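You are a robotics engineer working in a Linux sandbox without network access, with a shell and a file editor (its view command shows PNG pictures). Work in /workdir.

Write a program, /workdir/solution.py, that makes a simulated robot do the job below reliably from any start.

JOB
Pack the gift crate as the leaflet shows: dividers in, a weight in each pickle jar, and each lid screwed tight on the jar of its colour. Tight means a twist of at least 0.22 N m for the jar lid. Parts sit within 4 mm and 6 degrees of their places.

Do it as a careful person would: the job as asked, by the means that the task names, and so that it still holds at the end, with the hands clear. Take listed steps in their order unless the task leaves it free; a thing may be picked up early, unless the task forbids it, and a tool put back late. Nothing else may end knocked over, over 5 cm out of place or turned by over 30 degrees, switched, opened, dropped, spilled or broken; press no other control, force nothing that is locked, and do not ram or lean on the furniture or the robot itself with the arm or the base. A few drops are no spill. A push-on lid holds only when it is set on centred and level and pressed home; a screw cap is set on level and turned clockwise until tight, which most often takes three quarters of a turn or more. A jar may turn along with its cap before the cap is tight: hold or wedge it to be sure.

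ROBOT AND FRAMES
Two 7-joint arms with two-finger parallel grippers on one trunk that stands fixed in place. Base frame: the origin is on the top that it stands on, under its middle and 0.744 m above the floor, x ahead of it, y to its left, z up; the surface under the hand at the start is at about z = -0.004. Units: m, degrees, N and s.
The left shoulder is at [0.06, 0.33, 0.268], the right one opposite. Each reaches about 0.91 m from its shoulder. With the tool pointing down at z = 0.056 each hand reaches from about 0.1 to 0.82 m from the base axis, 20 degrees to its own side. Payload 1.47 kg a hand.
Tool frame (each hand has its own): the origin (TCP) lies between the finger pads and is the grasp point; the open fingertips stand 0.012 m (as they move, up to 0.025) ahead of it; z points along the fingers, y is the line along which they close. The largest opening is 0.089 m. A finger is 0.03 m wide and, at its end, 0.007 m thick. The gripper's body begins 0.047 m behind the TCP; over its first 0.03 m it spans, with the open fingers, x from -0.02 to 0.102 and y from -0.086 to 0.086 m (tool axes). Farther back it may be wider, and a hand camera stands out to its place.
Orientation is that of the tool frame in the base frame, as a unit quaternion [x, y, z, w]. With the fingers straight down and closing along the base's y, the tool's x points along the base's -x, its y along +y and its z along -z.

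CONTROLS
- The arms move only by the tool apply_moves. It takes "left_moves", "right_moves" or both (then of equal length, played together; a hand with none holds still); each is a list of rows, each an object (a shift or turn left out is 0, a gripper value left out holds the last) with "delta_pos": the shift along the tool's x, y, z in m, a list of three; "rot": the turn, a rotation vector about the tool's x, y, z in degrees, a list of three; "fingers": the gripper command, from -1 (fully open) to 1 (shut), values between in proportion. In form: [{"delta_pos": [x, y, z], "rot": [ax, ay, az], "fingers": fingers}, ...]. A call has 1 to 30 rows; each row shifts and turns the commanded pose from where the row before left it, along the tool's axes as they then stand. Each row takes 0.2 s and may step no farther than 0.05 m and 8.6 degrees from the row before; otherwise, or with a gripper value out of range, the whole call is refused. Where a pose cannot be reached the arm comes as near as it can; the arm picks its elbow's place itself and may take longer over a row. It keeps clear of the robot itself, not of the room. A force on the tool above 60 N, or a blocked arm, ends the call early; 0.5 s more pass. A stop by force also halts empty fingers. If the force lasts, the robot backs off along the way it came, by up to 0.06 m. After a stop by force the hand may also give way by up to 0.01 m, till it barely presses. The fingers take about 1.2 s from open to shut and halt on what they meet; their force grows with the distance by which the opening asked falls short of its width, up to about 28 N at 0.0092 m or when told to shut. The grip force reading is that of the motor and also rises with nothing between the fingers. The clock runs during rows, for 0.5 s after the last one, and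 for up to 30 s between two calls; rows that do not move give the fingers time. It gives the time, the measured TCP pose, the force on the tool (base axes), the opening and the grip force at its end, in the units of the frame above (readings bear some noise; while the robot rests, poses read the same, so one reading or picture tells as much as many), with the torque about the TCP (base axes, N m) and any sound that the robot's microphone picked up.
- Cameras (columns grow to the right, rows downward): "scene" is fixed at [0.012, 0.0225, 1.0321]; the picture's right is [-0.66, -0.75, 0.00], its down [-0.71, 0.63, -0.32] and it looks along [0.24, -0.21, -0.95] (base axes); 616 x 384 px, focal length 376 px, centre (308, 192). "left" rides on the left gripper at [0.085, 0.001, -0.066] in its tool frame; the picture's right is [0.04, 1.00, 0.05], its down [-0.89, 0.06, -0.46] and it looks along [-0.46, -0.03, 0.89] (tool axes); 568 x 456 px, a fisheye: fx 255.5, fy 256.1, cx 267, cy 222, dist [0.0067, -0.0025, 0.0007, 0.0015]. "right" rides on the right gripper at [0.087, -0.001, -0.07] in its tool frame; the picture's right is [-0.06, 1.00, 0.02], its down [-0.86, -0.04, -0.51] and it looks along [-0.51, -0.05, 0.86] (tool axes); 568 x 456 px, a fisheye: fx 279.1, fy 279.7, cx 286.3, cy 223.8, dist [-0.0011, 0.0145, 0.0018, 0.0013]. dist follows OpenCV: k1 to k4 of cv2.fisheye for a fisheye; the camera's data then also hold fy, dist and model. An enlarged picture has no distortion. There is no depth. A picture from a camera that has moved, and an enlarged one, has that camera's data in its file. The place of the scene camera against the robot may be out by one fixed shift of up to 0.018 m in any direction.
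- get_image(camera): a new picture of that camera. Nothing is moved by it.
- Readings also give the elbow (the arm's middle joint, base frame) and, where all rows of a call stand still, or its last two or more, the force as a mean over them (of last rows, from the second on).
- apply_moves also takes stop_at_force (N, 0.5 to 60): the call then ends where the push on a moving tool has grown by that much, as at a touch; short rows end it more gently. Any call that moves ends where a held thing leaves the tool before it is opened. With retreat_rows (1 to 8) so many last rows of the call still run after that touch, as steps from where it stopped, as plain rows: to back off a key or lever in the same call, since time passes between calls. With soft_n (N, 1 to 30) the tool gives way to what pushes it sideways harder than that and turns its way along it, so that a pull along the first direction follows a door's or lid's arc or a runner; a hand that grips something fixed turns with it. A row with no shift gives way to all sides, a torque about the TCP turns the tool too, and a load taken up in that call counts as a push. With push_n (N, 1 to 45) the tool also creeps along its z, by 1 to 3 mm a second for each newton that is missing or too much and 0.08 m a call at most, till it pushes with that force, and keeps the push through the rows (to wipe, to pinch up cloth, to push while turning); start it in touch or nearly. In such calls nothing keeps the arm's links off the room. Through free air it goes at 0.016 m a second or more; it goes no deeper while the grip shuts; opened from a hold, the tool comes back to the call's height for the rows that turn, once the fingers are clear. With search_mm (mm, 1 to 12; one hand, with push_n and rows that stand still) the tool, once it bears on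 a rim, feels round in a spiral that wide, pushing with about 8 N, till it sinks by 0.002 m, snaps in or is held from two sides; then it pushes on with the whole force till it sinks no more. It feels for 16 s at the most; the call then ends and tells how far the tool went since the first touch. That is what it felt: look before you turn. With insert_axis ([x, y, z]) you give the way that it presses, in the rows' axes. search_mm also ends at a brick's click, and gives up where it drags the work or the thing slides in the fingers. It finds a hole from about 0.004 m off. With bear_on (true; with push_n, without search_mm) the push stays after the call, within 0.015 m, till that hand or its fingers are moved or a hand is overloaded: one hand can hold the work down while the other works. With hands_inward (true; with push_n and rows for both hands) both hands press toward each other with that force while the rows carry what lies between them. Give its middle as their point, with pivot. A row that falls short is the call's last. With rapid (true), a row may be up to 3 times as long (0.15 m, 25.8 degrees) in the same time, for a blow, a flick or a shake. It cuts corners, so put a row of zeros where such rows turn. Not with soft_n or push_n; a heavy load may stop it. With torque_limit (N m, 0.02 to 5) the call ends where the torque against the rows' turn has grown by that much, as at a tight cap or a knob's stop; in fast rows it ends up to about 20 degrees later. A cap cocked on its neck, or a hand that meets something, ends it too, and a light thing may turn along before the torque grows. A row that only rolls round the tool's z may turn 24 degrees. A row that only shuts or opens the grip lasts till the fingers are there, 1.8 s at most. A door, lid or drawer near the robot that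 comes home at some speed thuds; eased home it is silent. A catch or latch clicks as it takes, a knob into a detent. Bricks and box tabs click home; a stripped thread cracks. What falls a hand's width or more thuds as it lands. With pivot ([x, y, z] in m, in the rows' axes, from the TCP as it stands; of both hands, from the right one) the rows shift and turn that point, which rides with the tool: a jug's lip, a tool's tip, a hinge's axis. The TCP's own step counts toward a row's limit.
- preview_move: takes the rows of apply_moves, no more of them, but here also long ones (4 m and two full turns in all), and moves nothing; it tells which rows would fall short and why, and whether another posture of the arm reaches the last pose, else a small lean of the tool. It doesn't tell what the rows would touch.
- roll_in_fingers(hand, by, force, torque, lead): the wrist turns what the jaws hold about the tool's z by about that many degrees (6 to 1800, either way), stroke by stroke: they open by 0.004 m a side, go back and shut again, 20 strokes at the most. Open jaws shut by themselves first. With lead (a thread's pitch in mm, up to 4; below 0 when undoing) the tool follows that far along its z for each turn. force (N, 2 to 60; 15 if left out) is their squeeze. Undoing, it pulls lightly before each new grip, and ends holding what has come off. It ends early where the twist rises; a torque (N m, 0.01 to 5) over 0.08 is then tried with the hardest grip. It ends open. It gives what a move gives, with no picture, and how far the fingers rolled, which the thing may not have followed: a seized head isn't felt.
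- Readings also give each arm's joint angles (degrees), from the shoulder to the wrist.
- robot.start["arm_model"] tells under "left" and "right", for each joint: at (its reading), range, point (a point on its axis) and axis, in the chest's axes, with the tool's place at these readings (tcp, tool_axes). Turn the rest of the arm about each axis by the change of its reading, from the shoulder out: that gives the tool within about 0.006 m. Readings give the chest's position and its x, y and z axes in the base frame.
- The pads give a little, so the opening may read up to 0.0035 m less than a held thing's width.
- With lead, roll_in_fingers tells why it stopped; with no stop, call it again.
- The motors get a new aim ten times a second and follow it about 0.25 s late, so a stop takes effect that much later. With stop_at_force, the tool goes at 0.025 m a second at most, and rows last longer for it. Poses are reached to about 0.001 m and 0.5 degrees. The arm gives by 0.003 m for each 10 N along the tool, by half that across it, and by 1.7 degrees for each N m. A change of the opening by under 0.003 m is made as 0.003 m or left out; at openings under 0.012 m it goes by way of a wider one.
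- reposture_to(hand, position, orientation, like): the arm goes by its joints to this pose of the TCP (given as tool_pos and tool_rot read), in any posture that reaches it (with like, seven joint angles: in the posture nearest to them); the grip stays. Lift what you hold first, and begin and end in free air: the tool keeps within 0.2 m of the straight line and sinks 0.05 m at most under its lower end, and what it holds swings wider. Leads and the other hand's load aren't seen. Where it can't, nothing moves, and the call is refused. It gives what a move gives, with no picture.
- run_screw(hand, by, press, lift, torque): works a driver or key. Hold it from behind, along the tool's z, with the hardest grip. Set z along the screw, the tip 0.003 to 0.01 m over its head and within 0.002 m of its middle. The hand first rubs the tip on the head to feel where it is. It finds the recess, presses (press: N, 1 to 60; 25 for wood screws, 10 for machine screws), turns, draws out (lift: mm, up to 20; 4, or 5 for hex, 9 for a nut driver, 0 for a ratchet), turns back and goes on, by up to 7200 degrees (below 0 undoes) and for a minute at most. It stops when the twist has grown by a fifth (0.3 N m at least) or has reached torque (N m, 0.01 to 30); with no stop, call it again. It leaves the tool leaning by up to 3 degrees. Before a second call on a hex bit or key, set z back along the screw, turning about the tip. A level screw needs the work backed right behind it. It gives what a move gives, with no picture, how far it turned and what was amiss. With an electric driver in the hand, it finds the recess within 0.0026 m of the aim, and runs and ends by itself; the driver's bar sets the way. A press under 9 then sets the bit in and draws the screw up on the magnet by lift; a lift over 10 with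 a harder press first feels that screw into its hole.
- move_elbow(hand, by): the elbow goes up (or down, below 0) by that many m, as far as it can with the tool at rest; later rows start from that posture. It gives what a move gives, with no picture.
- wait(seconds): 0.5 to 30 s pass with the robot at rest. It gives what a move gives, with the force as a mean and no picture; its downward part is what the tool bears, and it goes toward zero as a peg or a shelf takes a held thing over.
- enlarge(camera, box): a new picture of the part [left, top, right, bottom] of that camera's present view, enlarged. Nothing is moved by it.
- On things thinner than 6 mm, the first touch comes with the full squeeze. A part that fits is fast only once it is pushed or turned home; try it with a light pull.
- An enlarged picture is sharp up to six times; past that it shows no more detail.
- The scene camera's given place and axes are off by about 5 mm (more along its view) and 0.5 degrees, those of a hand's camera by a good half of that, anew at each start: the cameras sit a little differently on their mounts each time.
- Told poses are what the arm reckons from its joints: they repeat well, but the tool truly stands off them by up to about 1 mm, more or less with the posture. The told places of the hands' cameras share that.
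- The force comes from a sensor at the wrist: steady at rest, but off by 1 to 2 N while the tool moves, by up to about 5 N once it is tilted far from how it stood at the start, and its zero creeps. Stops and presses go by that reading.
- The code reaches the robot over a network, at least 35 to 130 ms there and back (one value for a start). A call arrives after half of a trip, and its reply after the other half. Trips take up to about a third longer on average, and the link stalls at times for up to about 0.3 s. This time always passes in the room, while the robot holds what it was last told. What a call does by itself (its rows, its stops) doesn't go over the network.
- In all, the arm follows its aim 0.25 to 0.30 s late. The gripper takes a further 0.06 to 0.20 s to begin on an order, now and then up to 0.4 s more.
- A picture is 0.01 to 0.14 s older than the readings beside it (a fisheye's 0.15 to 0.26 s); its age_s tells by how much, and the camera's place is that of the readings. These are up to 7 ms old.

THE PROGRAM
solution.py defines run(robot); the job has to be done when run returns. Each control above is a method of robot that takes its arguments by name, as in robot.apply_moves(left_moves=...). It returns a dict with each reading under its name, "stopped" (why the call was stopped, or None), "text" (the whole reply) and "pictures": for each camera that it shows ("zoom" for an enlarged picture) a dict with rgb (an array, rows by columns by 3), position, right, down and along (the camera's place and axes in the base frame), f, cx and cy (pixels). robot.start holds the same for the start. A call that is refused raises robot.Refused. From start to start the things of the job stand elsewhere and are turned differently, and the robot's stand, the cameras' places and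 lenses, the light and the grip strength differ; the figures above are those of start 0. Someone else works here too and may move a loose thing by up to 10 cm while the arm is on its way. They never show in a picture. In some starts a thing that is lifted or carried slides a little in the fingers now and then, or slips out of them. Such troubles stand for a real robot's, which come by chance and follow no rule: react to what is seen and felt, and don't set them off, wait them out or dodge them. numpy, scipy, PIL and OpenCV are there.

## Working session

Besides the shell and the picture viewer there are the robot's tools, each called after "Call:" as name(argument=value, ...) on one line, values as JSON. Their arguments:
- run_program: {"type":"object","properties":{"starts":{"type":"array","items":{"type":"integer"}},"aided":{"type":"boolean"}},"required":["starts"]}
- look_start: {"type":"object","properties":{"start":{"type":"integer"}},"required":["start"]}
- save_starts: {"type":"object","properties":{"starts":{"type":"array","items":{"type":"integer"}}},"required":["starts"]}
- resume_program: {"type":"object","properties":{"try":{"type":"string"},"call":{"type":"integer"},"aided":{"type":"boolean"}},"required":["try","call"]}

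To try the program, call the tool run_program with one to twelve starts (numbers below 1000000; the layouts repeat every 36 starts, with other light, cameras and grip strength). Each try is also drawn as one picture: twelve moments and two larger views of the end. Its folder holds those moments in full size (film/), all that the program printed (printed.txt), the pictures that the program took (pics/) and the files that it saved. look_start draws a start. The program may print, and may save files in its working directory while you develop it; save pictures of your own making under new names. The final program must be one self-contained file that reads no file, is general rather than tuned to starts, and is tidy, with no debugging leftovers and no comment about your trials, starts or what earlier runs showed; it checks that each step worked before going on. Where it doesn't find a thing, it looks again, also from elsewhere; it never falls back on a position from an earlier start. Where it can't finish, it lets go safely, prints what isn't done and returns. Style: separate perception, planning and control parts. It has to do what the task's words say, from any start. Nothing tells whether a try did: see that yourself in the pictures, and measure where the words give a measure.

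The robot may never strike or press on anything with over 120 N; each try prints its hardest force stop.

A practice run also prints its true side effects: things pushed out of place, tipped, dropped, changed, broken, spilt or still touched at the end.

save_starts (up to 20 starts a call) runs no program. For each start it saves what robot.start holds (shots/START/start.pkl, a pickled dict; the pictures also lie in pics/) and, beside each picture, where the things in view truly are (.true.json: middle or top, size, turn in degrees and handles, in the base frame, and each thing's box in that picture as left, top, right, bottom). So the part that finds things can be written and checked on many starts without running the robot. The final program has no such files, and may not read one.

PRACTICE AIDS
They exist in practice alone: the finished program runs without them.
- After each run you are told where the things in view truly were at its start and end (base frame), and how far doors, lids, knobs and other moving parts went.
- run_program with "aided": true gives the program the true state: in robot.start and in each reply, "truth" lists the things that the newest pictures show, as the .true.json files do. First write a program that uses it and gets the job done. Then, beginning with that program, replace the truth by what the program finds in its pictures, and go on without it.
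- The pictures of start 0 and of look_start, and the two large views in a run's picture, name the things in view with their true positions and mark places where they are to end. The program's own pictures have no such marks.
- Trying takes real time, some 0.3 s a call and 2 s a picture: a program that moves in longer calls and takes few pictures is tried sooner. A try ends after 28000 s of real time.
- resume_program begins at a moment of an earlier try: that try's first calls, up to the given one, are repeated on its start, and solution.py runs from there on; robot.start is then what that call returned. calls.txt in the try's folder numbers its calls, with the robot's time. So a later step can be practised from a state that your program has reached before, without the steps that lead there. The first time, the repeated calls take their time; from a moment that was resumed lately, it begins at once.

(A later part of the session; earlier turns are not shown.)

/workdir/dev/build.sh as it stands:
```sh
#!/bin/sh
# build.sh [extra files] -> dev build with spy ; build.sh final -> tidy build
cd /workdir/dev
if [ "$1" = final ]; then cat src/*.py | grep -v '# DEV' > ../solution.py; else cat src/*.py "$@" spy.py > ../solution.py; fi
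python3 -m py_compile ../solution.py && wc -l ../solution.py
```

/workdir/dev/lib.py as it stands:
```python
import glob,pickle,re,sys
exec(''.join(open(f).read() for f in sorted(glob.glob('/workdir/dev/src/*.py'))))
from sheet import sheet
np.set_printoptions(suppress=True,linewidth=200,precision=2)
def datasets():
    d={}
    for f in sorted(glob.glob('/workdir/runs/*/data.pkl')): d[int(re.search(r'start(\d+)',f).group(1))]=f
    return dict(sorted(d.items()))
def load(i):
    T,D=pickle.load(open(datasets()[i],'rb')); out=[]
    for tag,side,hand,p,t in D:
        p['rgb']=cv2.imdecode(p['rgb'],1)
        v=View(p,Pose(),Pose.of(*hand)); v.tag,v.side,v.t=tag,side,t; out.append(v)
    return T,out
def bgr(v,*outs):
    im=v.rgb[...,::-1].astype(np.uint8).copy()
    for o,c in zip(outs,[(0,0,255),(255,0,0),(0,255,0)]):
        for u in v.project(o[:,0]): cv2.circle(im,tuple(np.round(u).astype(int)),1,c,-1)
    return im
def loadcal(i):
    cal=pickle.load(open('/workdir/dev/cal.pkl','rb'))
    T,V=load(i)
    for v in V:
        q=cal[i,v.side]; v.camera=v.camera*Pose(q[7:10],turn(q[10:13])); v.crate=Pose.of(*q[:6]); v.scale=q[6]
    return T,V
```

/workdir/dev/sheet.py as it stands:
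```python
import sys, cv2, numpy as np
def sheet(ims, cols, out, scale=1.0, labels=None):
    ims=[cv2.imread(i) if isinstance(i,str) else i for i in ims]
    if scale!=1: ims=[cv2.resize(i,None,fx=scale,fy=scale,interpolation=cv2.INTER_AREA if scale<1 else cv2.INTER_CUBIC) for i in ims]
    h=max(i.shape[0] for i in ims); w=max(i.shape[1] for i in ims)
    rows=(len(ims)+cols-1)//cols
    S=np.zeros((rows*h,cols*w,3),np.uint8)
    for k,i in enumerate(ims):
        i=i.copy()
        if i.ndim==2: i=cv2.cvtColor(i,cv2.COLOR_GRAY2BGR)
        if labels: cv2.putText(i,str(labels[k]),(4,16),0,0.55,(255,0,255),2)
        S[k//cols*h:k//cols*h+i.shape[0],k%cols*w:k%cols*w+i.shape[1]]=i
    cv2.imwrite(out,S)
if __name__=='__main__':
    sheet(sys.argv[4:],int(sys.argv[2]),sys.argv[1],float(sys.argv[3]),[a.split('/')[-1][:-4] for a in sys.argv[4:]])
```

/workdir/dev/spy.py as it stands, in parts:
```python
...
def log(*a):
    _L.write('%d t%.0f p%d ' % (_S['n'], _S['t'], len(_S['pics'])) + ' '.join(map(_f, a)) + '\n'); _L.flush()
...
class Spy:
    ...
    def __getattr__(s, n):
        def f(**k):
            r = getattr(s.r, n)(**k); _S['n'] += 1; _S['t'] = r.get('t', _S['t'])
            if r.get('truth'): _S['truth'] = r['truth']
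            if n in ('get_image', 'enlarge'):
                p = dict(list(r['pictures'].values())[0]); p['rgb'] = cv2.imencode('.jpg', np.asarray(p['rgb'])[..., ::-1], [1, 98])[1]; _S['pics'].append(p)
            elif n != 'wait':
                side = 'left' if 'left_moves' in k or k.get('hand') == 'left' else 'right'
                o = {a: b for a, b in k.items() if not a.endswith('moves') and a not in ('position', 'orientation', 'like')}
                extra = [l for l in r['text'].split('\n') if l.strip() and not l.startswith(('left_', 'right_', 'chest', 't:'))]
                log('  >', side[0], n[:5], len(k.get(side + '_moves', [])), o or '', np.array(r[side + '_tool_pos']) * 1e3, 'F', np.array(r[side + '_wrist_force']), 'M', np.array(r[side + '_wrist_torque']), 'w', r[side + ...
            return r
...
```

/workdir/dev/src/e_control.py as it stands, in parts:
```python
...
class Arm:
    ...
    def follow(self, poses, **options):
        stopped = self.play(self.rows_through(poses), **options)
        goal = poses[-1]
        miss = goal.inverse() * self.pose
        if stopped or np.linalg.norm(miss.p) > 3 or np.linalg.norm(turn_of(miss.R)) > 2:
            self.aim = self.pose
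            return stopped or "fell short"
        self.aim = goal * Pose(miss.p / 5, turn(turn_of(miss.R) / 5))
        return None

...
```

```bash
cd /workdir/runs/010_start2 && grep -v '  >' log.txt | grep -v '^ ' | cut -c1-260; echo; grep '  >' log.txt | tail -26 | cut -c1-200
```

```text
9 t23 p1 crate wide 0.72 [340.0 67.5 50.0 -8.00 0.00 0.00] 1.12
14 t35 p2 crate close 0.93 [338.8 66.3 50.0 -9.50 0.00 0.00] 1.14
35 t63 p9 calibrated left [340.2 67.6 51.0 -9.45 0.10 0.01 1.12 -0.72 -1.70 2.89 -0.08 -0.06 -0.29] [1.00 1.00 1.00 1.00 1.00 1.00 0.99]
58 t101 p16 calibrated right [340.9 67.7 51.8 -9.85 0.03 -0.07 1.13 -0.79 -1.53 0.08 0.10 -0.21 0.10] [0.99 0.99 1.00 1.00 1.00 1.00 0.99]
61 t108 p17 plan 0.58 {'green': (1, 1), 'purple': (1, -1), 'red': (-1, 1), 'yellow': (-1, -1)}
70 t115 p21 order 0.13 [0, 3, 2, 1]
115 t185 p34 hint lid 0.96 [521.4 260.6 21.4 -9.65]
115 t185 p34 hint lid 0.96 [277.0 -273.0 21.4 -9.65]
115 t185 p34 hint lid 0.92 [379.5 -153.5 21.4 -9.65]
115 t185 p34 hint lid 0.92 [473.5 390.4 21.4 -9.65]
115 t185 p34 hint weight 0.92 [215.7 -258.0 30.4 -9.65]
115 t185 p34 hint weight 0.88 [399.9 431.8 26.4 -9.65]
115 t185 p34 hint weight 0.86 [341.2 202.9 26.4 -9.65]
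115 t185 p34 hint weight 0.85 [270.5 -168.5 30.4 -9.65]
115 t185 p34 hint short divider 0.77 [453.7 49.9 53.4 55.5]
115 t185 p34 hint long divider 1.04 [504.9 29.0 53.4 77.9]
115 t185 p34 hint jar 0.81 [248.0 200.5 85.4 -9.65]
115 t185 p34 hint jar 0.79 [213.7 -108.6 89.4 -9.65]
115 t185 p34 hint jar 0.76 [323.0 -92.2 89.4 -9.65]
115 t185 p34 hint jar 0.63 [429.3 210.8 85.4 -9.65]
121 t216 p36 recognise long divider [506.5 27.8 52.0 78.9 0.00 0.00 1.01] [0.94 0.87] 24.67 0.57
121 t216 p36 found long divider [506.5 27.8 52.0 78.9 0.00 0.00] TRUE long [508.  28.] top 54 yaw 79.0 tilt 0
121 t216 p36 grasp -0.77 [506.5 27.8 56.6 -101.1 0.00 0.00] 16.05 [0.00 0.00 4.56 180.0 0.00 0.00]
127 t232 p37 inhand open long divider [-0.56 0.60 -4.80 -179.9 -0.02 0.16] -> [-0.65 0.85 -5.46 -180.0 -0.02 0.65] 0.93 world [506.8 27.9 51.4 78.9 0.48 -0.09] TRUE long [508.  28.] top 54 yaw 79.0 tilt 0
130 t235 p38 inhand shut long divider [-0.56 0.00 -4.80 -179.9 -0.02 0.16] -> [-0.37 -0.22 -4.85 -179.9 -0.02 0.18] 0.86 world [505.7 27.8 52.0 78.9 0.02 -0.00] TRUE long [507.  28.] top 54 yaw 79.0 tilt 0
133 t239 p39 inhand lifted long divider [-0.56 0.00 -4.80 -179.9 -0.02 0.16] -> [-1.19 -0.60 -6.23 -180.0 -0.01 1.21] 0.92 world [506.1 29.3 80.0 78.9 1.03 -0.20] TRUE long [507.  29.] top 83 yaw 79.0 tilt 0
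138 t246 p40 inhand over long divider [-0.56 0.00 -4.80 -179.9 -0.02 0.16] -> [-1.19 -0.49 -5.90 -179.9 -0.02 0.88] 0.86 world [339.9 68.5 114.5 80.4 0.87 -0.13] TRUE long [341.  68.] top 118 yaw 80.0 tilt 0
140 t248 p41 crate [340.5 67.6 51.4 -9.65 0.00 0.00] -> [340.1 67.9 50.4 -9.44 0.00 0.00] 1.00 TRUE gift [341.  67.] top 52 yaw -100.0 tilt 0
141 t250 p41 entry miss [0.27 0.16 -0.06 -0.13 0.12 0.16]
142 t253 p41 lower 29 [0.86 -0.11 28.6 -0.05 0.06 -0.09]
143 t257 p41 lower 14 [0.51 0.07 14.6 -0.05 0.06 -0.09]
144 t260 p41 lower -1 [0.82 -0.15 -0.56 -0.05 0.12 0.16]
145 t262 p41 lower -8 [0.90 0.47 -2.17 -0.13 0.05 0.07]
150 t268 p42 released long divider [340.4 66.9 56.3 80.4 0.06 -0.06] in crate [0.00 -0.78 4.88 90.1 0.07 -0.05] TRUE long [341.  66.] top 59 yaw 80.0 tilt 0
156 t275 p44 recognise short divider [453.0 48.5 52.1 55.1 0.00 0.00 0.98] [0.93 0.98] 115.96 0.35
156 t275 p44 found short divider [453.0 48.5 52.1 55.1 0.00 0.00] TRUE short [454.  48.] top 54 yaw -125.0 tilt 0
156 t275 p44 grasp 2.68 [467.9 69.8 56.7 -124.9 0.00 0.00] 16.05 [26.0 0.00 4.56 180.0 0.00 0.00]
162 t290 p45 inhand open short divider [26.0 0.49 -4.13 -179.9 -0.05 0.15] -> [25.6 0.23 -6.17 -179.9 -0.05 1.00] 1.00 world [453.1 48.8 50.4 55.1 0.69 -0.48] TRUE short [454.  48.] top 54 yaw -125.0 tilt 0
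165 t293 p46 inhand shut short divider [26.0 0.00 -4.13 -179.9 -0.05 0.15] -> [25.6 -0.65 -6.02 -179.8 -0.05 1.13] 0.90 world [452.4 49.3 50.4 55.3 0.80 -0.56] TRUE short [453.  49.] top 54 yaw -125.0 tilt 0
168 t296 p47 inhand lifted short divider [26.0 0.00 -4.13 -179.9 -0.05 0.15] -> [25.7 -0.25 -4.87 -179.7 -0.05 0.14] 0.90 world [452.1 49.3 81.6 55.3 -0.01 0.01] TRUE short [453.  49.] top 84 yaw -125.0 tilt 0
169 t298 p47 Traceback (most recent call last):
<run_path>.Trouble: the left arm did not get to [468.  70. 183.]: stopped in row 6 (left hand): the held thing left the tool; the commanded pose is now the measured one

169 t298 p47 END real 239.31 cpu 40.35

122 t224 p36   > l apply 14  [506.3 27.4 147.3] F [-0.20 0.10 -0.60] M [-0.01 -0.04 0.00] w 88.70  ["left joints allow a turn about the tool's z of: [140.0, -240.0]"]
123 t226 p36   > l apply 3  [506.2 27.3 147.0] F [-0.20 0.10 -0.40] M [-0.02 -0.05 0.00] w 15.70  ["left joints allow a turn about the tool's z of: [140.0, -240.0]"]
124 t228 p36   > l apply 7  [506.1 27.7 86.3] F [-0.60 -0.10 0.20] M [0.01 -0.10 0.00] w 15.70  ["left joints allow a turn about the tool's z of: [150.0, -240.0]"]
125 t231 p36   > l apply 12 {'stop_at_force': 6} [505.8 27.4 56.8] F [-0.60 0.10 0.30] M [-0.02 -0.10 0.00] w 15.70  ["left joints allow a turn about the tool's z of: [150.0, -280.0]"]
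128 t234 p37   > l apply 3  [505.8 27.4 56.9] F [-0.50 -0.10 0.50] M [0.02 -0.10 0.01] w 4.00  ["left joints allow a turn about the tool's z of: [150.0, -280.0]"]
131 t238 p38   > l apply 9  [506.6 28.1 86.2] F [0.10 -0.20 -0.20] M [0.03 0.00 0.01] w 4.00  ["left joints allow a turn about the tool's z of: [150.0, -240.0]"]
134 t241 p39   > l apply 7  [506.1 27.3 183.8] F [-0.20 0.30 -0.10] M [-0.04 -0.05 0.00] w 4.00  ["left joints allow a turn about the tool's z of: [140.0, -240.0]"]
135 t244 p39   > l apply 10  [340.5 68.1 183.3] F [0.00 0.10 0.10] M [-0.02 -0.02 0.00] w 4.00  ["left joints allow a turn about the tool's z of: [110.0, -250.0]"]
136 t245 p39   > l apply 6  [340.1 67.3 120.1] F [0.20 -0.30 0.30] M [0.05 0.01 0.00] w 4.00  ["left joints allow a turn about the tool's z of: [110.0, -280.0]"]
141 t250 p41   > l apply 6 {'stop_at_force': 5} [340.5 66.4 108.3] F [0.30 -0.30 -0.50] M [0.05 0.04 0.00] w 4.00  ["left joints allow a turn about the tool's z of: [110.0, -280.0]"]
142 t253 p41   > l apply 15 {'stop_at_force': 5} [340.2 66.3 93.0] F [-0.20 -0.20 -0.10] M [0.03 -0.05 0.01] w 4.00  ["left joints allow a turn about the tool's z of: [110.0, -280.0]"]
143 t257 p41   > l apply 15 {'stop_at_force': 5} [340.4 66.4 79.0] F [-0.40 0.00 -0.20] M [0.00 -0.07 0.00] w 4.00  ["left joints allow a turn about the tool's z of: [110.0, -280.0]"]
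144 t260 p41   > l apply 15 {'stop_at_force': 5} [340.1 65.9 63.8] F [-0.50 -0.40 2.40] M [0.13 -0.03 0.03] w 4.00  ["left joints allow a turn about the tool's z of: [110.0, -280.0]"]
145 t262 p41   > l apply 8 {'stop_at_force': 5} [340.7 65.7 62.2] F [-0.10 0.40 1.20] M [0.07 -0.05 0.01] w 4.00 stopped in row 5 (left hand): the force on the tool changed by as much as was asked; th
146 t263 p41   > l apply 3  [340.7 65.6 62.2] F [-0.60 0.00 0.10] M [0.00 -0.11 0.01] w 12.10  ["left joints allow a turn about the tool's z of: [110.0, -280.0]"]
147 t266 p41   > l apply 8  [340.5 66.1 92.6] F [-0.20 0.20 0.10] M [-0.02 -0.04 0.00] w 12.10  ["left joints allow a turn about the tool's z of: [110.0, -280.0]"]
148 t267 p41   > l apply 6  [340.9 66.3 157.2] F [-0.10 -0.10 0.00] M [0.04 -0.03 0.00] w 12.10  ["left joints allow a turn about the tool's z of: [110.0, -280.0]"]
151 t271 p42   > l apply 11  [383.1 98.8 155.5] F [-0.10 0.00 0.10] M [0.00 -0.02 -0.01] w 12.10  ["left joints allow a turn about the tool's z of: [170.0, -170.0]"]
154 t274 p43   > l apply 5  [453.4 51.0 155.8] F [-0.40 -0.20 0.10] M [0.03 -0.08 0.00] w 12.10  ["left joints allow a turn about the tool's z of: [170.0, -220.0]"]
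157 t282 p44   > l apply 15  [467.8 70.2 146.4] F [-0.10 -0.20 0.10] M [0.04 -0.03 0.00] w 12.10  ["left joints allow a turn about the tool's z of: [70.0, -310.0]"]
158 t284 p44   > l apply 3  [467.9 70.2 146.4] F [-0.10 -0.20 0.20] M [0.04 -0.04 0.00] w 16.00  ["left joints allow a turn about the tool's z of: [70.0, -310.0]"]
159 t286 p44   > l apply 7  [467.6 70.5 86.6] F [-0.20 -0.10 0.50] M [0.02 -0.06 0.00] w 16.00  ["left joints allow a turn about the tool's z of: [70.0, -310.0]"]
160 t289 p44   > l apply 12 {'stop_at_force': 6} [467.5 70.1 56.2] F [0.00 -0.10 0.30] M [0.02 -0.02 0.00] w 16.00  ["left joints allow a turn about the tool's z of: [70.0, -310.0]"]
163 t292 p45   > l apply 3  [467.6 69.9 56.4] F [-0.30 0.00 0.50] M [0.01 -0.06 0.00] w 4.00  ["left joints allow a turn about the tool's z of: [70.0, -310.0]"]
166 t295 p46   > l apply 9  [467.1 70.1 86.7] F [-0.20 -0.10 0.00] M [0.02 -0.06 0.00] w 4.00  ["left joints allow a turn about the tool's z of: [70.0, -310.0]"]
169 t298 p47   > l apply 7  [467.2 70.3 167.2] F [-0.50 0.20 -0.20] M [0.00 -0.10 0.00] w 0.00 stopped in row 6 (left hand): the held thing left the tool; the commanded pose is now the measured one ["
```

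View /workdir/runs/010_start2/film.png

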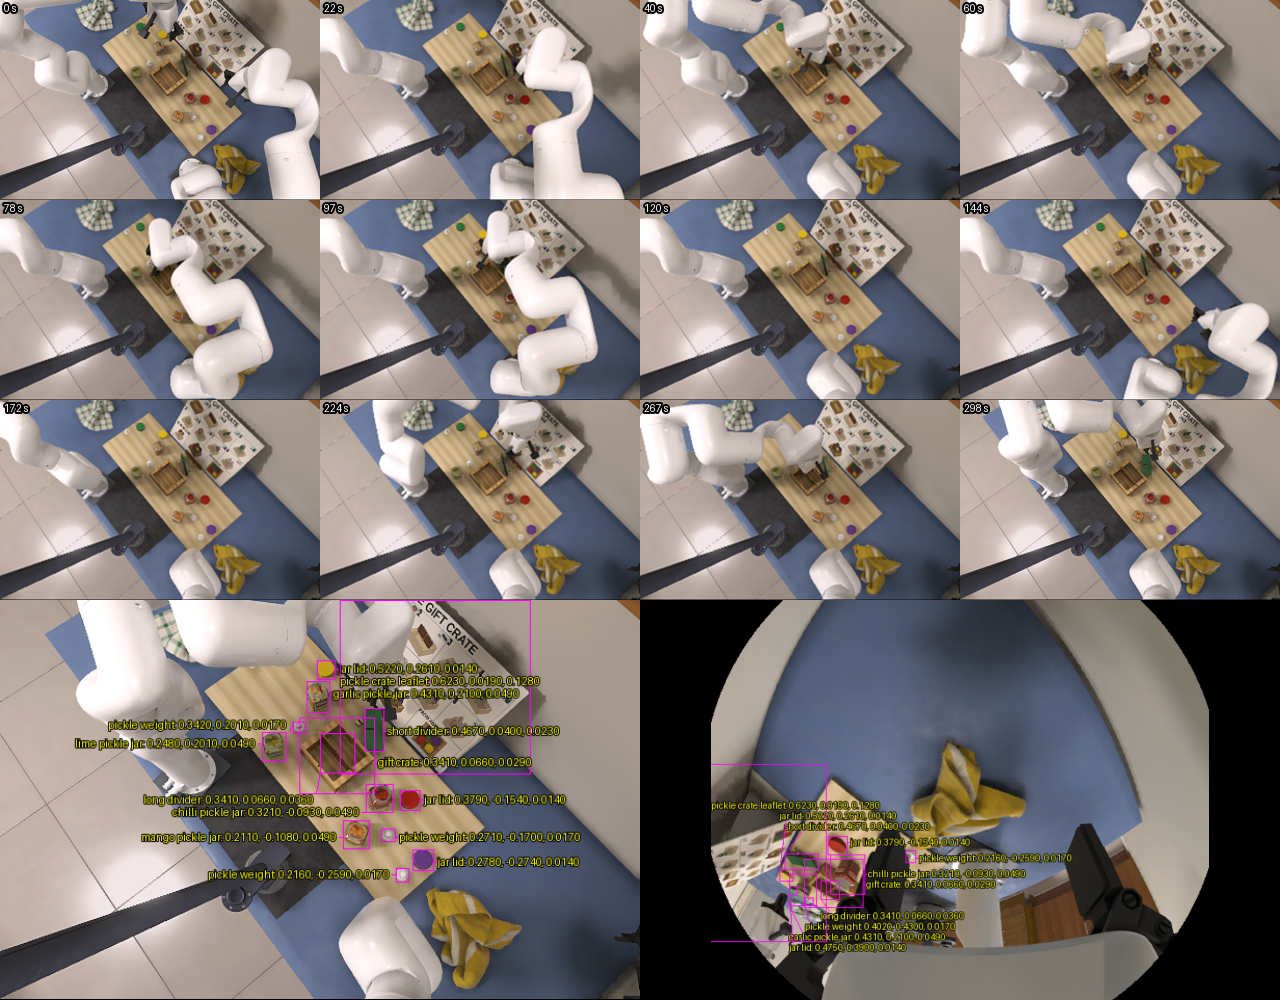

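```bash
cd /workdir/dev && sed -i "s/('left_', 'right_', 'chest', 't:')/('left', 'right', 'chest', 't:', 'stopped')/; s/r\['stopped'\] or '', extra/(r['stopped'] or '').replace('; the commanded pose is now the measured one', ''), extra/" spy.py && sed -i 's|Pose(miss.p / 5, turn(turn_of(miss.R) / 5))|Pose(miss.p * 0.6, turn(turn_of(miss.R) * 0.3))|' src/e_control.py && ./build.sh m1.py
```

```text
1184 ../solution.py
```

Call:
run_program(starts=[29,18,3], aided=true)

```text
start 29: the program ran to its end; ended at 985 s after 584 calls; force stops 0; side effects: the hand isn't clear of jar chilli lid; picture: runs/011_start29/film.png
truly, at the start (base frame, m): long divider middle [0.463, 0.059, 0.03], turned 79.0 degrees; short divider middle [0.504, 0.052, 0.03], turned 79.0 degrees; lime pickle jar middle [0.406, -0.106, 0.049], turned 170.0 degrees; pickle weight middle [0.285, 0.222, 0.016], turned 38.0 degrees; chilli pickle jar middle [0.362, 0.302, 0.049], turned 124.0 degrees; pickle weight middle [0.252, -0.112, 0.016], turned 157.0 degrees; mango pickle jar middle [0.219, -0.004, 0.049], turned 0.0 degrees; pickle weight middle [0.455, 0.376, 0.016], turned 152.0 degrees; garlic pickle jar middle [0.451, 0.192, 0.049], turned 152.0 degrees; pickle weight middle [0.247, -0.191, 0.016], turned 141.0 degrees; jar lid middle [0.445, 0.302, 0.014], turned -27.0 degrees; jar lid middle [0.443, -0.224, 0.014], turned -162.0 degrees; jar lid middle [0.523, 0.313, 0.014], turned 71.0 degrees; jar lid middle [0.33, -0.288, 0.014], turned 11.0 degrees; gift crate middle [0.352, 0.081, 0.029], turned -101.0 degrees; pickle crate board middle [0.361, 0.079, 0.007], turned -101.0 degrees
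truly, at the end (base frame, m): long divider middle [0.352, 0.084, 0.036], turned 77.0 degrees; short divider middle [0.353, 0.084, 0.036], turned 167.0 degrees; lime pickle jar middle [0.387, 0.105, 0.055], turned 164.0 degrees; pickle weight middle [0.387, 0.105, 0.086], turned -7.0 degrees; chilli pickle jar middle [0.319, 0.064, 0.055], turned 76.0 degrees; pickle weight middle [0.333, 0.118, 0.086], turned 160.0 degrees; mango pickle jar middle [0.332, 0.119, 0.055], turned -13.0 degrees; pickle weight middle [0.32, 0.063, 0.086], turned 101.0 degrees; garlic pickle jar middle [0.374, 0.049, 0.055], turned 77.0 degrees; pickle weight middle [0.374, 0.048, 0.086], turned 160.0 degrees; jar lid middle [0.387, 0.105, 0.094], turned -54.0 degrees; jar lid middle [0.319, 0.056, 0.099], turned 105.0 degrees; jar lid middle [0.523, 0.313, 0.014], turned 71.0 degrees; jar lid middle [0.33, -0.288, 0.014], turned 11.0 degrees; gift crate middle [0.353, 0.084, 0.029], turned -103.0 degrees; pickle crate board middle [0.361, 0.079, 0.007], turned -101.0 degrees
Traceback (most recent call last):
  File "solution.py", line 1181, in run
    try: _run(Spy(robot))
         ~~~~^^^^^^^^^^^^
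  File "solution.py", line 1126, in run
    arm.go(P.shifted(UP * 15), 5); Q = Pose.of(*P.p, bearing(P.p - arm.shoulder) + 135)
    ~~~~~~^^^^^^^^^^^^^^^^^^^^^^^
  File "solution.py", line 835, in go
    raise Trouble(f"the {self.side} arm did not get to {np.round(goal.p)}: {stopped}")
<run_path>.Trouble: the right arm did not get to [318.  59. 143.]: fell short

start 18: the program ran to its end; ended at 133 s after 98 calls; force stops 0; side effects: none; picture: runs/011_start18/film.png
truly, at the start (base frame, m): long divider middle [0.461, -0.023, 0.032], turned 88.0 degrees; short divider middle [0.49, -0.026, 0.032], turned 88.0 degrees; chilli pickle jar middle [0.452, -0.133, 0.05], turned 80.0 degrees; pickle weight middle [0.311, 0.215, 0.019], turned 116.0 degrees; lime pickle jar middle [0.43, 0.151, 0.05], turned -85.0 degrees; pickle weight middle [0.211, -0.171, 0.019], turned -103.0 degrees; garlic pickle jar middle [0.268, 0.143, 0.05], turned 77.0 degrees; pickle weight middle [0.482, 0.342, 0.019], turned -33.0 degrees; mango pickle jar middle [0.299, -0.215, 0.05], turned -88.0 degrees; pickle weight middle [0.28, -0.307, 0.019], turned 24.0 degrees; jar lid middle [0.478, -0.293, 0.017], turned 44.0 degrees; jar lid middle [0.402, 0.307, 0.017], turned 170.0 degrees; jar lid middle [0.458, 0.241, 0.017], turned 161.0 degrees; jar lid middle [0.37, -0.315, 0.017], turned 15.0 degrees; gift crate middle [0.333, -0.022, 0.031], turned -92.0 degrees; pickle crate leaflet middle [0.628, 0.088, 0.131], turned -92.0 degrees
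truly, at the end (base frame, m): long divider middle [0.461, -0.023, 0.032], turned 88.0 degrees; short divider middle [0.49, -0.026, 0.032], turned 88.0 degrees; chilli pickle jar middle [0.452, -0.133, 0.05], turned 80.0 degrees; pickle weight middle [0.311, 0.215, 0.019], turned 116.0 degrees; lime pickle jar middle [0.43, 0.151, 0.05], turned -85.0 degrees; pickle weight middle [0.211, -0.171, 0.019], turned -103.0 degrees; garlic pickle jar middle [0.268, 0.143, 0.05], turned 77.0 degrees; pickle weight middle [0.482, 0.342, 0.019], turned -33.0 degrees; mango pickle jar middle [0.299, -0.215, 0.05], turned -88.0 degrees; pickle weight middle [0.28, -0.307, 0.019], turned 24.0 degrees; jar lid middle [0.478, -0.293, 0.017], turned 44.0 degrees; jar lid middle [0.402, 0.307, 0.017], turned 170.0 degrees; jar lid middle [0.458, 0.241, 0.017], turned 161.0 degrees; jar lid middle [0.37, -0.315, 0.017], turned 15.0 degrees; pickle crate leaflet middle [0.628, 0.088, 0.131], turned -92.0 degrees; striped towel middle [0.281, -0.555, 0.021], its own corners [[0.277, -0.498, 0.001], [0.177, -0.632, 0.001], [0.386, -0.636, 0.002], [0.248, -0.489, 0.048]], 24% lying open
Traceback (most recent call last):
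  File "solution.py", line 1181, in run
    try: _run(Spy(robot))
         ~~~~^^^^^^^^^^^^
  File "solution.py", line 1063, in run
    cells = W.read_leaflet()
  File "solution.py", line 996, in read_leaflet
    raise Trouble("the leaflet could not be read")
<run_path>.Trouble: the leaflet could not be read

start 3: the program ran to its end; ended at 12 s after 5 calls; force stops 0; side effects: none; picture: runs/011_start3/film.png
truly, at the start (base frame, m): long divider middle [0.467, -0.092, 0.026], turned 92.0 degrees; short divider middle [0.425, -0.094, 0.026], turned 92.0 degrees; lime pickle jar middle [0.26, -0.252, 0.045], turned -80.0 degrees; pickle weight middle [0.217, 0.0, 0.012], turned -83.0 degrees; chilli pickle jar middle [0.352, -0.266, 0.045], turned -128.0 degrees; pickle weight middle [0.254, -0.306, 0.012], turned -158.0 degrees; mango pickle jar middle [0.188, 0.084, 0.045], turned -103.0 degrees; pickle weight middle [0.349, 0.195, 0.012], turned -156.0 degrees; garlic pickle jar middle [0.297, 0.02, 0.045], turned 29.0 degrees; pickle weight middle [0.274, -0.417, 0.012], turned 109.0 degrees; jar lid middle [0.34, 0.255, 0.01], turned 127.0 degrees; jar lid middle [0.452, 0.159, 0.01], turned -157.0 degrees; jar lid middle [0.41, -0.329, 0.01], turned -75.0 degrees; jar lid middle [0.475, -0.425, 0.01], turned -164.0 degrees; pickle crate leaflet middle [0.6, -0.086, 0.123], turned -88.0 degrees; gift crate middle [0.314, -0.098, 0.025], turned -88.0 degrees
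truly, at the end (base frame, m): long divider middle [0.467, -0.092, 0.026], turned 92.0 degrees; short divider middle [0.425, -0.094, 0.026], turned 92.0 degrees; lime pickle jar middle [0.26, -0.252, 0.045], turned -80.0 degrees; pickle weight middle [0.217, 0.0, 0.012], turned -83.0 degrees; chilli pickle jar middle [0.352, -0.266, 0.045], turned -128.0 degrees; pickle weight middle [0.254, -0.306, 0.012], turned -158.0 degrees; mango pickle jar middle [0.188, 0.084, 0.045], turned -103.0 degrees; pickle weight middle [0.349, 0.195, 0.012], turned -156.0 degrees; garlic pickle jar middle [0.297, 0.02, 0.045], turned 29.0 degrees; pickle weight middle [0.274, -0.417, 0.012], turned 109.0 degrees; jar lid middle [0.34, 0.255, 0.01], turned 127.0 degrees; jar lid middle [0.452, 0.159, 0.01], turned -157.0 degrees; jar lid middle [0.41, -0.329, 0.01], turned -75.0 degrees; jar lid middle [0.475, -0.425, 0.01], turned -164.0 degrees; checked napkin middle [0.25, 0.497, 0.005], its own corners [[0.291, 0.553, -0.009], [0.332, 0.454, 0.018], [0.249, 0.341, -0.009], [0.14, 0.586, -0.008]], 39% lying open; striped towel middle [0.299, -0.634, 0.013], its own corners [[0.291, -0.577, -0.007], [0.2, -0.718, -0.006], [0.409, -0.707, -0.006], [0.261, -0.57, 0.04]], 24% lying open
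Traceback (most recent call last):
  File "solution.py", line 1181, in run
    try: _run(Spy(robot))
         ~~~~^^^^^^^^^^^^
  File "solution.py", line 1060, in run
    for a in W.all_arms: W.park(a)
                         ~~~~~~^^^
  File "solution.py", line 902, in park
    arm.go(Pose.of(*(arm.shoulder + 380 * toward(50 * arm.sign))[:2], 280, 50 * arm.sign))
    ~~~~~~^^^^^^^^^^^^^^^^^^^^^^^^^^^^^^^^^^^^^^^^^^^^^^^^^^^^^^^^^^^^^^^^^^^^^^^^^^^^^^^^
  File "solution.py", line 835, in go
    raise Trouble(f"the {self.side} arm did not get to {np.round(goal.p)}: {stopped}")
<run_path>.Trouble: the right arm did not get to [ 304. -621.  280.]: fell short
```

```bash
cd /workdir/runs && head -5 011_start3/log.txt | cut -c1-330; grep -E ' (plan|order) ' 011_start18/log.txt | cut -c1-60; cd 011_start29; grep -E 'released|inhand over|END' log.txt | cut -c1-230 | sed 's/ world.*TRUE/ TRUE/'; grep -B1 'stopped' log.txt | grep '>' | cut -c1-130; grep -A400 -m1 'inhand over green lid' log.txt | grep -E 'push_n|lower|sound' | cut -c1-230 | sed "s/{'push_n': 5, 'torque_limit': 0.35}//"
```

```text
1 t1 p0   > l apply 1  [462.4 26.6 271.3] F [0.00 0.00 0.00] M [0.00 0.00 0.00] w 88.80  
2 t8 p0   > l apply 30  [336.4 600.5 279.8] F [0.00 0.10 0.10] M [-0.01 0.01 -0.01] w 88.80  
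3 t9 p0   > l apply 3  [303.2 620.6 280.8] F [0.00 0.10 0.10] M [0.00 0.00 -0.01] w 88.80  
4 t10 p0   > r apply 1  [383.0 -350.4 294.1] F [-0.10 0.10 0.00] M [-0.01 -0.01 0.00] w 88.80  
5 t12 p0   > r apply 20  [380.9 -459.5 288.0] F [-0.20 0.30 -0.30] M [-0.04 -0.03 0.00] w 88.80  
62 t107 p17 plan 0.59 {'red': (1, 1), 'yellow': (1, -1), 'pu
71 t112 p21 order 0.00 [0, 3, 2, 1]
74 t116 p22 plan 0.60 {'red': (1, 1), 'yellow': (1, -1), 'pu
83 t122 p26 order 0.00 [0, 3, 2, 1]
86 t124 p27 plan 0.21 {'purple': (1, 1), 'green': (1, -1), '
89 t127 p28 plan 0.60 {'red': (1, 1), 'yellow': (1, -1), 'pu
98 t132 p32 order 0.00 [0, 3, 2, 1]
153 t270 p45 inhand over long divider [-0.18 0.00 -5.05 179.9 0.00 0.00] -> [0.60 0.03 -4.45 -179.9 -0.00 -1.00] 0.81 TRUE long [352.  82.] top 116 yaw 79.0 tilt 0
164 t292 p47 released long divider [352.2 80.7 61.9 79.4 -0.18 0.11] in crate [0.60 0.06 9.95 90.1 -0.20 0.08] TRUE long [352.  82.] top 60 yaw 79.0 tilt 0
187 t331 p53 inhand over short divider [26.1 0.00 -4.11 179.9 0.23 0.10] -> [26.3 0.09 -4.41 -180.0 0.23 0.16] 0.93 TRUE short [350.  81.] top 116 yaw 169.0 tilt 0
199 t354 p55 released short divider [353.1 82.0 60.6 169.4 0.14 0.13] in crate [1.17 1.54 8.61 -180.0 0.12 0.15] TRUE short [351.  82.] top 60 yaw 169.0 tilt 0
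243 t423 p67 inhand over green jar [0.50 0.00 -8.81 -44.9 -0.08 0.14] -> [1.00 0.27 -8.87 -44.9 -0.03 0.12] 0.92 TRUE lime [385. 103.] top 163 yaw 169.0 tilt 0
255 t447 p69 released green jar [385.3 105.3 97.6 -10.9 -0.09 0.08] in crate [28.5 30.4 45.6 -0.23 -0.10 0.07] TRUE lime [385. 105.] top 98 yaw 169.0 tilt 0
281 t488 p75 inhand over red jar [-0.13 0.00 -8.97 45.1 0.22 0.14] -> [0.14 -0.12 -8.50 45.5 0.18 -0.09] 0.91 TRUE chilli [317.  58.] top 164 yaw 80.0 tilt 0
293 t512 p77 released red jar [319.0 59.0 98.2 -10.6 -0.12 0.26] in crate [-28.0 -27.4 46.2 0.05 -0.17 0.24] TRUE chilli [318.  59.] top 98 yaw 79.0 tilt 0
316 t542 p83 inhand over yellow jar [0.01 0.00 -8.52 60.2 -0.26 -0.02] -> [0.41 -0.10 -8.34 60.7 -0.37 -0.34] 0.91 TRUE mango [328. 114.] top 164 yaw -11.0 tilt 0
328 t566 p85 released yellow jar [330.0 115.8 98.0 -10.8 -0.00 0.07] in crate [-27.8 30.5 46.0 -0.12 -0.02 0.07] TRUE mango [330. 116.] top 98 yaw -11.0 tilt 0
351 t597 p91 inhand over purple jar [0.33 0.00 -9.15 75.1 0.01 -0.11] -> [0.15 -0.13 -9.69 75.7 -0.00 -0.45] 0.94 TRUE garlic [374.  48.] top 162 yaw 80.0 tilt 0
363 t621 p93 released purple jar [375.2 48.6 97.7 -10.7 -0.05 0.07] in crate [29.1 -27.2 45.7 -0.03 -0.06 0.06] TRUE garlic [375.  49.] top 98 yaw 79.0 tilt 0
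386 t654 p99 inhand over weight [0.17 0.00 -18.8 -0.11 0.34 -0.00] -> [1.73 -0.01 -17.4 -0.11 0.37 -2.43] 0.77 TRUE pickle [384. 104.] top 137 yaw -3.0 tilt 0
396 t669 p101 released weight [385.4 104.9 106.4 -40.2 -0.10 0.15] in crate [28.8 30.1 54.4 -29.6 -0.12 0.13] TRUE pickle [384. 106.] top 96 yaw -2.0 tilt 0
419 t702 p107 inhand over weight [0.39 0.00 -19.0 -0.00 -0.34 -0.23] -> [1.45 0.25 -18.1 -0.00 -0.30 -2.08] 0.84 TRUE pickle [318.  58.] top 138 yaw 111.0 tilt 1
429 t717 p109 released weight [318.3 59.7 107.1 -40.5 0.13 -0.06] in crate [-28.8 -26.8 55.1 -29.9 0.14 -0.04] TRUE pickle [318.  59.] top 96 yaw 104.0 tilt 0
454 t758 p115 inhand over weight [-0.21 0.00 -18.5 -45.3 0.17 -0.19] -> [2.79 0.29 -15.6 -45.3 0.23 -2.09] 0.80 TRUE pickle [329. 114.] top 139 yaw 161.0 tilt 0
463 t770 p117 released weight [328.7 116.6 120.1 3.64 0.23 -0.12] in crate [-29.1 31.0 68.1 14.3 0.25 -0.07] TRUE pickle [331. 116.] top 96 yaw 162.0 tilt 0
486 t804 p123 inhand over weight [0.13 0.00 -19.0 -30.3 -0.17 -0.19] -> [3.42 0.26 -16.5 -30.3 -0.15 1.27] 0.70 TRUE pickle [375.  47.] top 137 yaw 161.0 tilt 0
496 t820 p125 released weight [374.2 48.8 106.9 19.0 -0.11 0.01] in crate [28.1 -27.2 55.0 29.7 -0.11 -0.01] TRUE pickle [374.  47.] top 96 yaw 161.0 tilt 0
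521 t860 p131 inhand over green lid [-0.10 0.00 -14.6 -0.00 -0.11 0.23] -> [-0.15 0.02 -14.9 -0.00 0.00 0.44] 0.95 TRUE jar [385. 104.] top 131 yaw 73.0 tilt 0
547 t917 p133 released green lid [387.4 105.6 101.3 -117.6 0.29 -0.27] in crate [30.6 31.1 49.3 -106.9 0.33 -0.21] TRUE jar [387. 105.] top 101 yaw -54.0 tilt 0
572 t960 p139 inhand over red lid [-0.07 0.00 -14.5 -15.2 0.08 0.57] -> [0.84 0.07 -13.2 -15.2 -0.19 -1.54] 0.91 TRUE jar [318.  58.] top 132 yaw 14.0 tilt 0
584 t985 p140 END real 888.10 cpu 57.60
159 t285 p46   > l apply 15 {'stop_at_force': 5} [352.3 81.2 66.4] F [0.10 0.30 0.40] M [-0.02 -0.01 0.00] w 4.00 stopped in row 1
194 t347 p54   > l apply 9 {'stop_at_force': 5} [327.2 86.8 65.0] F [0.10 0.10 0.80] M [0.03 0.04 -0.02] w 4.00 stopped in row 4 (
250 t440 p68   > r apply 15 {'stop_at_force': 5} [384.6 104.5 106.5] F [0.00 -0.20 -2.00] M [0.01 -0.02 0.01] w 40.70 stopped in r
288 t506 p76   > l apply 15 {'stop_at_force': 5} [319.1 59.2 106.7] F [0.00 -0.10 -2.20] M [0.05 -0.04 -0.01] w 40.70 stopped in r
323 t560 p84   > l apply 15 {'stop_at_force': 5} [329.9 116.2 106.3] F [-0.10 0.10 -2.10] M [0.00 -0.05 -0.02] w 41.00 stopped in 
358 t615 p92   > l apply 15 {'stop_at_force': 5} [375.3 48.7 107.4] F [-0.10 -0.10 -1.90] M [0.03 -0.03 0.00] w 41.00 stopped in r
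458 t764 p116   > r apply 15 {'stop_at_force': 5} [327.4 114.7 135.8] F [-0.40 0.20 1.60] M [-0.10 -0.05 0.00] w 14.00 stopped in 
491 t814 p124   > r apply 7 {'stop_at_force': 5} [372.0 45.8 123.4] F [0.00 1.00 0.80] M [-0.11 -0.05 0.01] w 14.00 stopped in row
525 t866 p132   > l apply 15 {'stop_at_force': 5} [385.9 105.6 128.6] F [-0.10 -0.20 0.50] M [0.05 -0.02 -0.01] w 47.20 stopped in
542 t911 p132   > l apply 9 {'push_n': 5, 'torque_limit': 0.35} [387.3 105.5 116.2] F [-0.20 0.40 1.20] M [0.04 -0.06 0.01] w 47.9
576 t966 p140   > r apply 15 {'stop_at_force': 5} [318.0 58.7 128.2] F [-0.30 0.10 0.80] M [-0.01 -0.06 0.02] w 47.90 stopped in r
525 t866 p132 lower 3 [0.61 0.25 11.7 -0.22 0.11 -0.22]
526 t868 p132   > l apply 9  [386.8 104.5 128.4] F [-0.20 -1.20 4.40] M [0.05 -0.02 -0.01] w 47.20  
527 t871 p132   > l apply 9  [386.8 104.9 128.2] F [-1.40 -1.30 4.60] M [0.03 0.06 0.04] w 47.20  
528 t873 p132   > l apply 9  [386.9 105.1 120.5] F [-0.70 0.90 4.40] M [-0.04 -0.19 0.01] w 47.20  
529 t876 p132   > l apply 9  [387.0 104.7 120.0] F [-1.50 -0.20 4.80] M [-0.17 0.01 0.00] w 47.20  
530 t878 p132   > l apply 9  [386.6 105.0 119.6] F [-2.30 -0.40 5.30] M [-0.21 -0.04 0.01] w 47.20  
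531 t881 p132   > l apply 9  [386.7 105.1 119.1] F [-2.50 0.70 6.10] M [-0.15 0.01 0.02] w 47.20  
538 t901 p132   > l apply 9  [386.7 105.2 118.3] F [-1.50 0.00 4.10] M [0.03 -0.01 0.01] w 47.90  
539 t903 p132   > l apply 9  [386.5 105.2 117.6] F [-2.10 0.60 3.90] M [0.03 -0.05 0.03] w 47.90  
540 t906 p132   > l apply 9  [386.8 105.0 117.2] F [-1.30 0.50 3.60] M [0.02 -0.03 0.02] w 47.90  
541 t908 p132   > l apply 9  [387.0 105.0 116.7] F [-1.60 -0.20 5.30] M [-0.03 -0.04 0.00] w 47.90  
542 t911 p132   > l apply 9  [387.3 105.5 116.2] F [-0.20 0.40 1.20] M [0.04 -0.06 0.01] w 47.90 stopped in row 9 (left hand): the torque grew by the amount asked 
576 t966 p140 lower 3 [-0.87 0.01 13.3 0.25 -0.28 0.19]
577 t968 p140   > r apply 9  [318.2 59.5 127.6] F [-0.70 -1.10 6.00] M [-0.04 0.15 0.06] w 47.90  
578 t971 p140   > r apply 9  [317.7 59.0 127.5] F [-2.10 -0.40 6.00] M [-0.06 0.01 0.04] w 47.90  
579 t974 p140   > r apply 9  [318.1 58.6 127.8] F [-0.40 -0.30 4.80] M [-0.04 0.09 0.04] w 47.90  
580 t976 p140   > r apply 9  [318.1 59.3 127.6] F [-1.20 -1.10 5.50] M [-0.02 0.07 0.05] w 47.90  
581 t978 p140   > r apply 9  [317.8 59.2 127.5] F [-1.30 -1.10 5.50] M [0.01 0.10 0.06] w 47.90  
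582 t981 p140   > r apply 9  [317.9 59.1 127.6] F [-1.70 -0.30 5.70] M [-0.04 0.07 0.05] w 47.90  
```

```bash
cd /workdir/dev
cat > m2.py <<'E'
def run(robot):
    def cy():
        robot.get_image(camera='scene'); return [(t['name'][:4], t['yaw']) for t in _S['truth'] if t['name'] in ('gift crate', 'lime pickle jar') or (t['name']=='jar lid' and t['centre'][2]>.05)]
    a = 0
    for push, n, d in ((5, 3, 9), (5, 9, 3), (20, 8, 3), (40, 8, 3)):
        out = []
        for k in range(n):
            r = robot.apply_moves(left_moves=[{'rot': [0, 0, d / 3]}] * 3 + [{}] * 3, push_n=push); a += d
            out.append('%d:%.2f' % (a, r['left_wrist_torque'][2]))
        print(push, ' '.join(out), r['left_tool_pos'], cy())
E
./build.sh m2.py; cat > t14.py <<'E'
from lib import *
S=pickle.load(open('../runs/011_start18/rec.pkl','rb'))
sheet([cv2.imdecode(S['pics'][k]['rgb'],1) for k in (16,17,18,19,20)],5,'../view/a.png',0.5)
E
python3 t14.py; sed -n '/ plan /,/ order /p' ../runs/011_start18/log.txt | head -4 | cut -c1-150
```

```text
1122 ../solution.py
62 t107 p17 plan 0.59 {'red': (1, 1), 'yellow': (1, -1), 'purple': (-1, 1), 'green': (-1, -1)}
63 t108 p17   > l apply 1  [437.8 137.4 330.0] F [0.20 0.00 0.40] M [-0.01 0.07 -0.01] w 88.90  
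71 t112 p21 order 0.00 [0, 3, 2, 1]
74 t116 p22 plan 0.60 {'red': (1, 1), 'yellow': (1, -1), 'purple': (-1, 1), 'green': (-1, -1)}
```

Call:
resume_program(try="011_start29", call=541, aided=true)

```text
start 29: the program ran to its end; ended at 962 s after 32 calls; force stops 0; side effects: jar mango is still touched; jar lime is still touched; jar lime lid is still touched; picture: runs/012_start29/film.png
truly, at the start (base frame, m): long divider middle [0.463, 0.059, 0.03], turned 79.0 degrees; short divider middle [0.504, 0.052, 0.03], turned 79.0 degrees; lime pickle jar middle [0.406, -0.106, 0.049], turned 170.0 degrees; pickle weight middle [0.285, 0.222, 0.016], turned 38.0 degrees; chilli pickle jar middle [0.362, 0.302, 0.049], turned 124.0 degrees; pickle weight middle [0.252, -0.112, 0.016], turned 157.0 degrees; mango pickle jar middle [0.219, -0.004, 0.049], turned 0.0 degrees; pickle weight middle [0.455, 0.376, 0.016], turned 152.0 degrees; garlic pickle jar middle [0.451, 0.192, 0.049], turned 152.0 degrees; pickle weight middle [0.247, -0.191, 0.016], turned 141.0 degrees; jar lid middle [0.445, 0.302, 0.014], turned -27.0 degrees; jar lid middle [0.443, -0.224, 0.014], turned -162.0 degrees; jar lid middle [0.523, 0.313, 0.014], turned 71.0 degrees; jar lid middle [0.33, -0.288, 0.014], turned 11.0 degrees; gift crate middle [0.352, 0.081, 0.029], turned -101.0 degrees; pickle crate board middle [0.361, 0.079, 0.007], turned -101.0 degrees
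truly, at the end (base frame, m): long divider middle [0.354, 0.107, 0.036], turned 38.0 degrees; short divider middle [0.353, 0.107, 0.036], turned 128.0 degrees; lime pickle jar middle [0.394, 0.101, 0.055], turned 123.0 degrees; pickle weight middle [0.394, 0.101, 0.086], turned -49.0 degrees; chilli pickle jar middle [0.313, 0.112, 0.055], turned 38.0 degrees; pickle weight middle [0.361, 0.145, 0.086], turned 120.0 degrees; mango pickle jar middle [0.36, 0.147, 0.055], turned -53.0 degrees; pickle weight middle [0.313, 0.111, 0.086], turned 63.0 degrees; garlic pickle jar middle [0.348, 0.066, 0.055], turned 38.0 degrees; pickle weight middle [0.348, 0.065, 0.086], turned 120.0 degrees; jar lid middle [0.394, 0.101, 0.094], turned -96.0 degrees; jar lid middle [0.443, -0.224, 0.014], turned -162.0 degrees; jar lid middle [0.523, 0.313, 0.014], turned 71.0 degrees; jar lid middle [0.33, -0.288, 0.014], turned 11.0 degrees; gift crate middle [0.354, 0.107, 0.029], turned -142.0 degrees; pickle crate board middle [0.362, 0.079, 0.007], turned -101.0 degrees
5 9:0.01 18:0.04 27:0.12 [0.3864, 0.1049, 0.1163] [('lime', 164.0), ('jar ', -43.0), ('gift', -101.0)]
5 30:0.14 33:0.17 36:0.17 39:0.52 42:0.52 45:0.55 48:0.47 51:0.53 54:0.43 [0.3867, 0.105, 0.1162] [('lime', 149.0), ('jar ', -70.0), ('gift', -116.0)]
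20 57:0.78 60:0.81 63:0.87 66:0.92 69:0.93 72:0.88 75:0.92 78:0.93 [0.3914, 0.104, 0.1157] [('lime', 127.0), ('jar ', -91.0), ('gift', -137.0)]
40 81:0.27 84:0.25 87:0.11 90:0.27 93:0.42 96:0.81 99:1.32 102:1.34 [0.3949, 0.1017, 0.0997] [('lime', 123.0), ('jar ', -96.0), ('gift', -142.0)]
```

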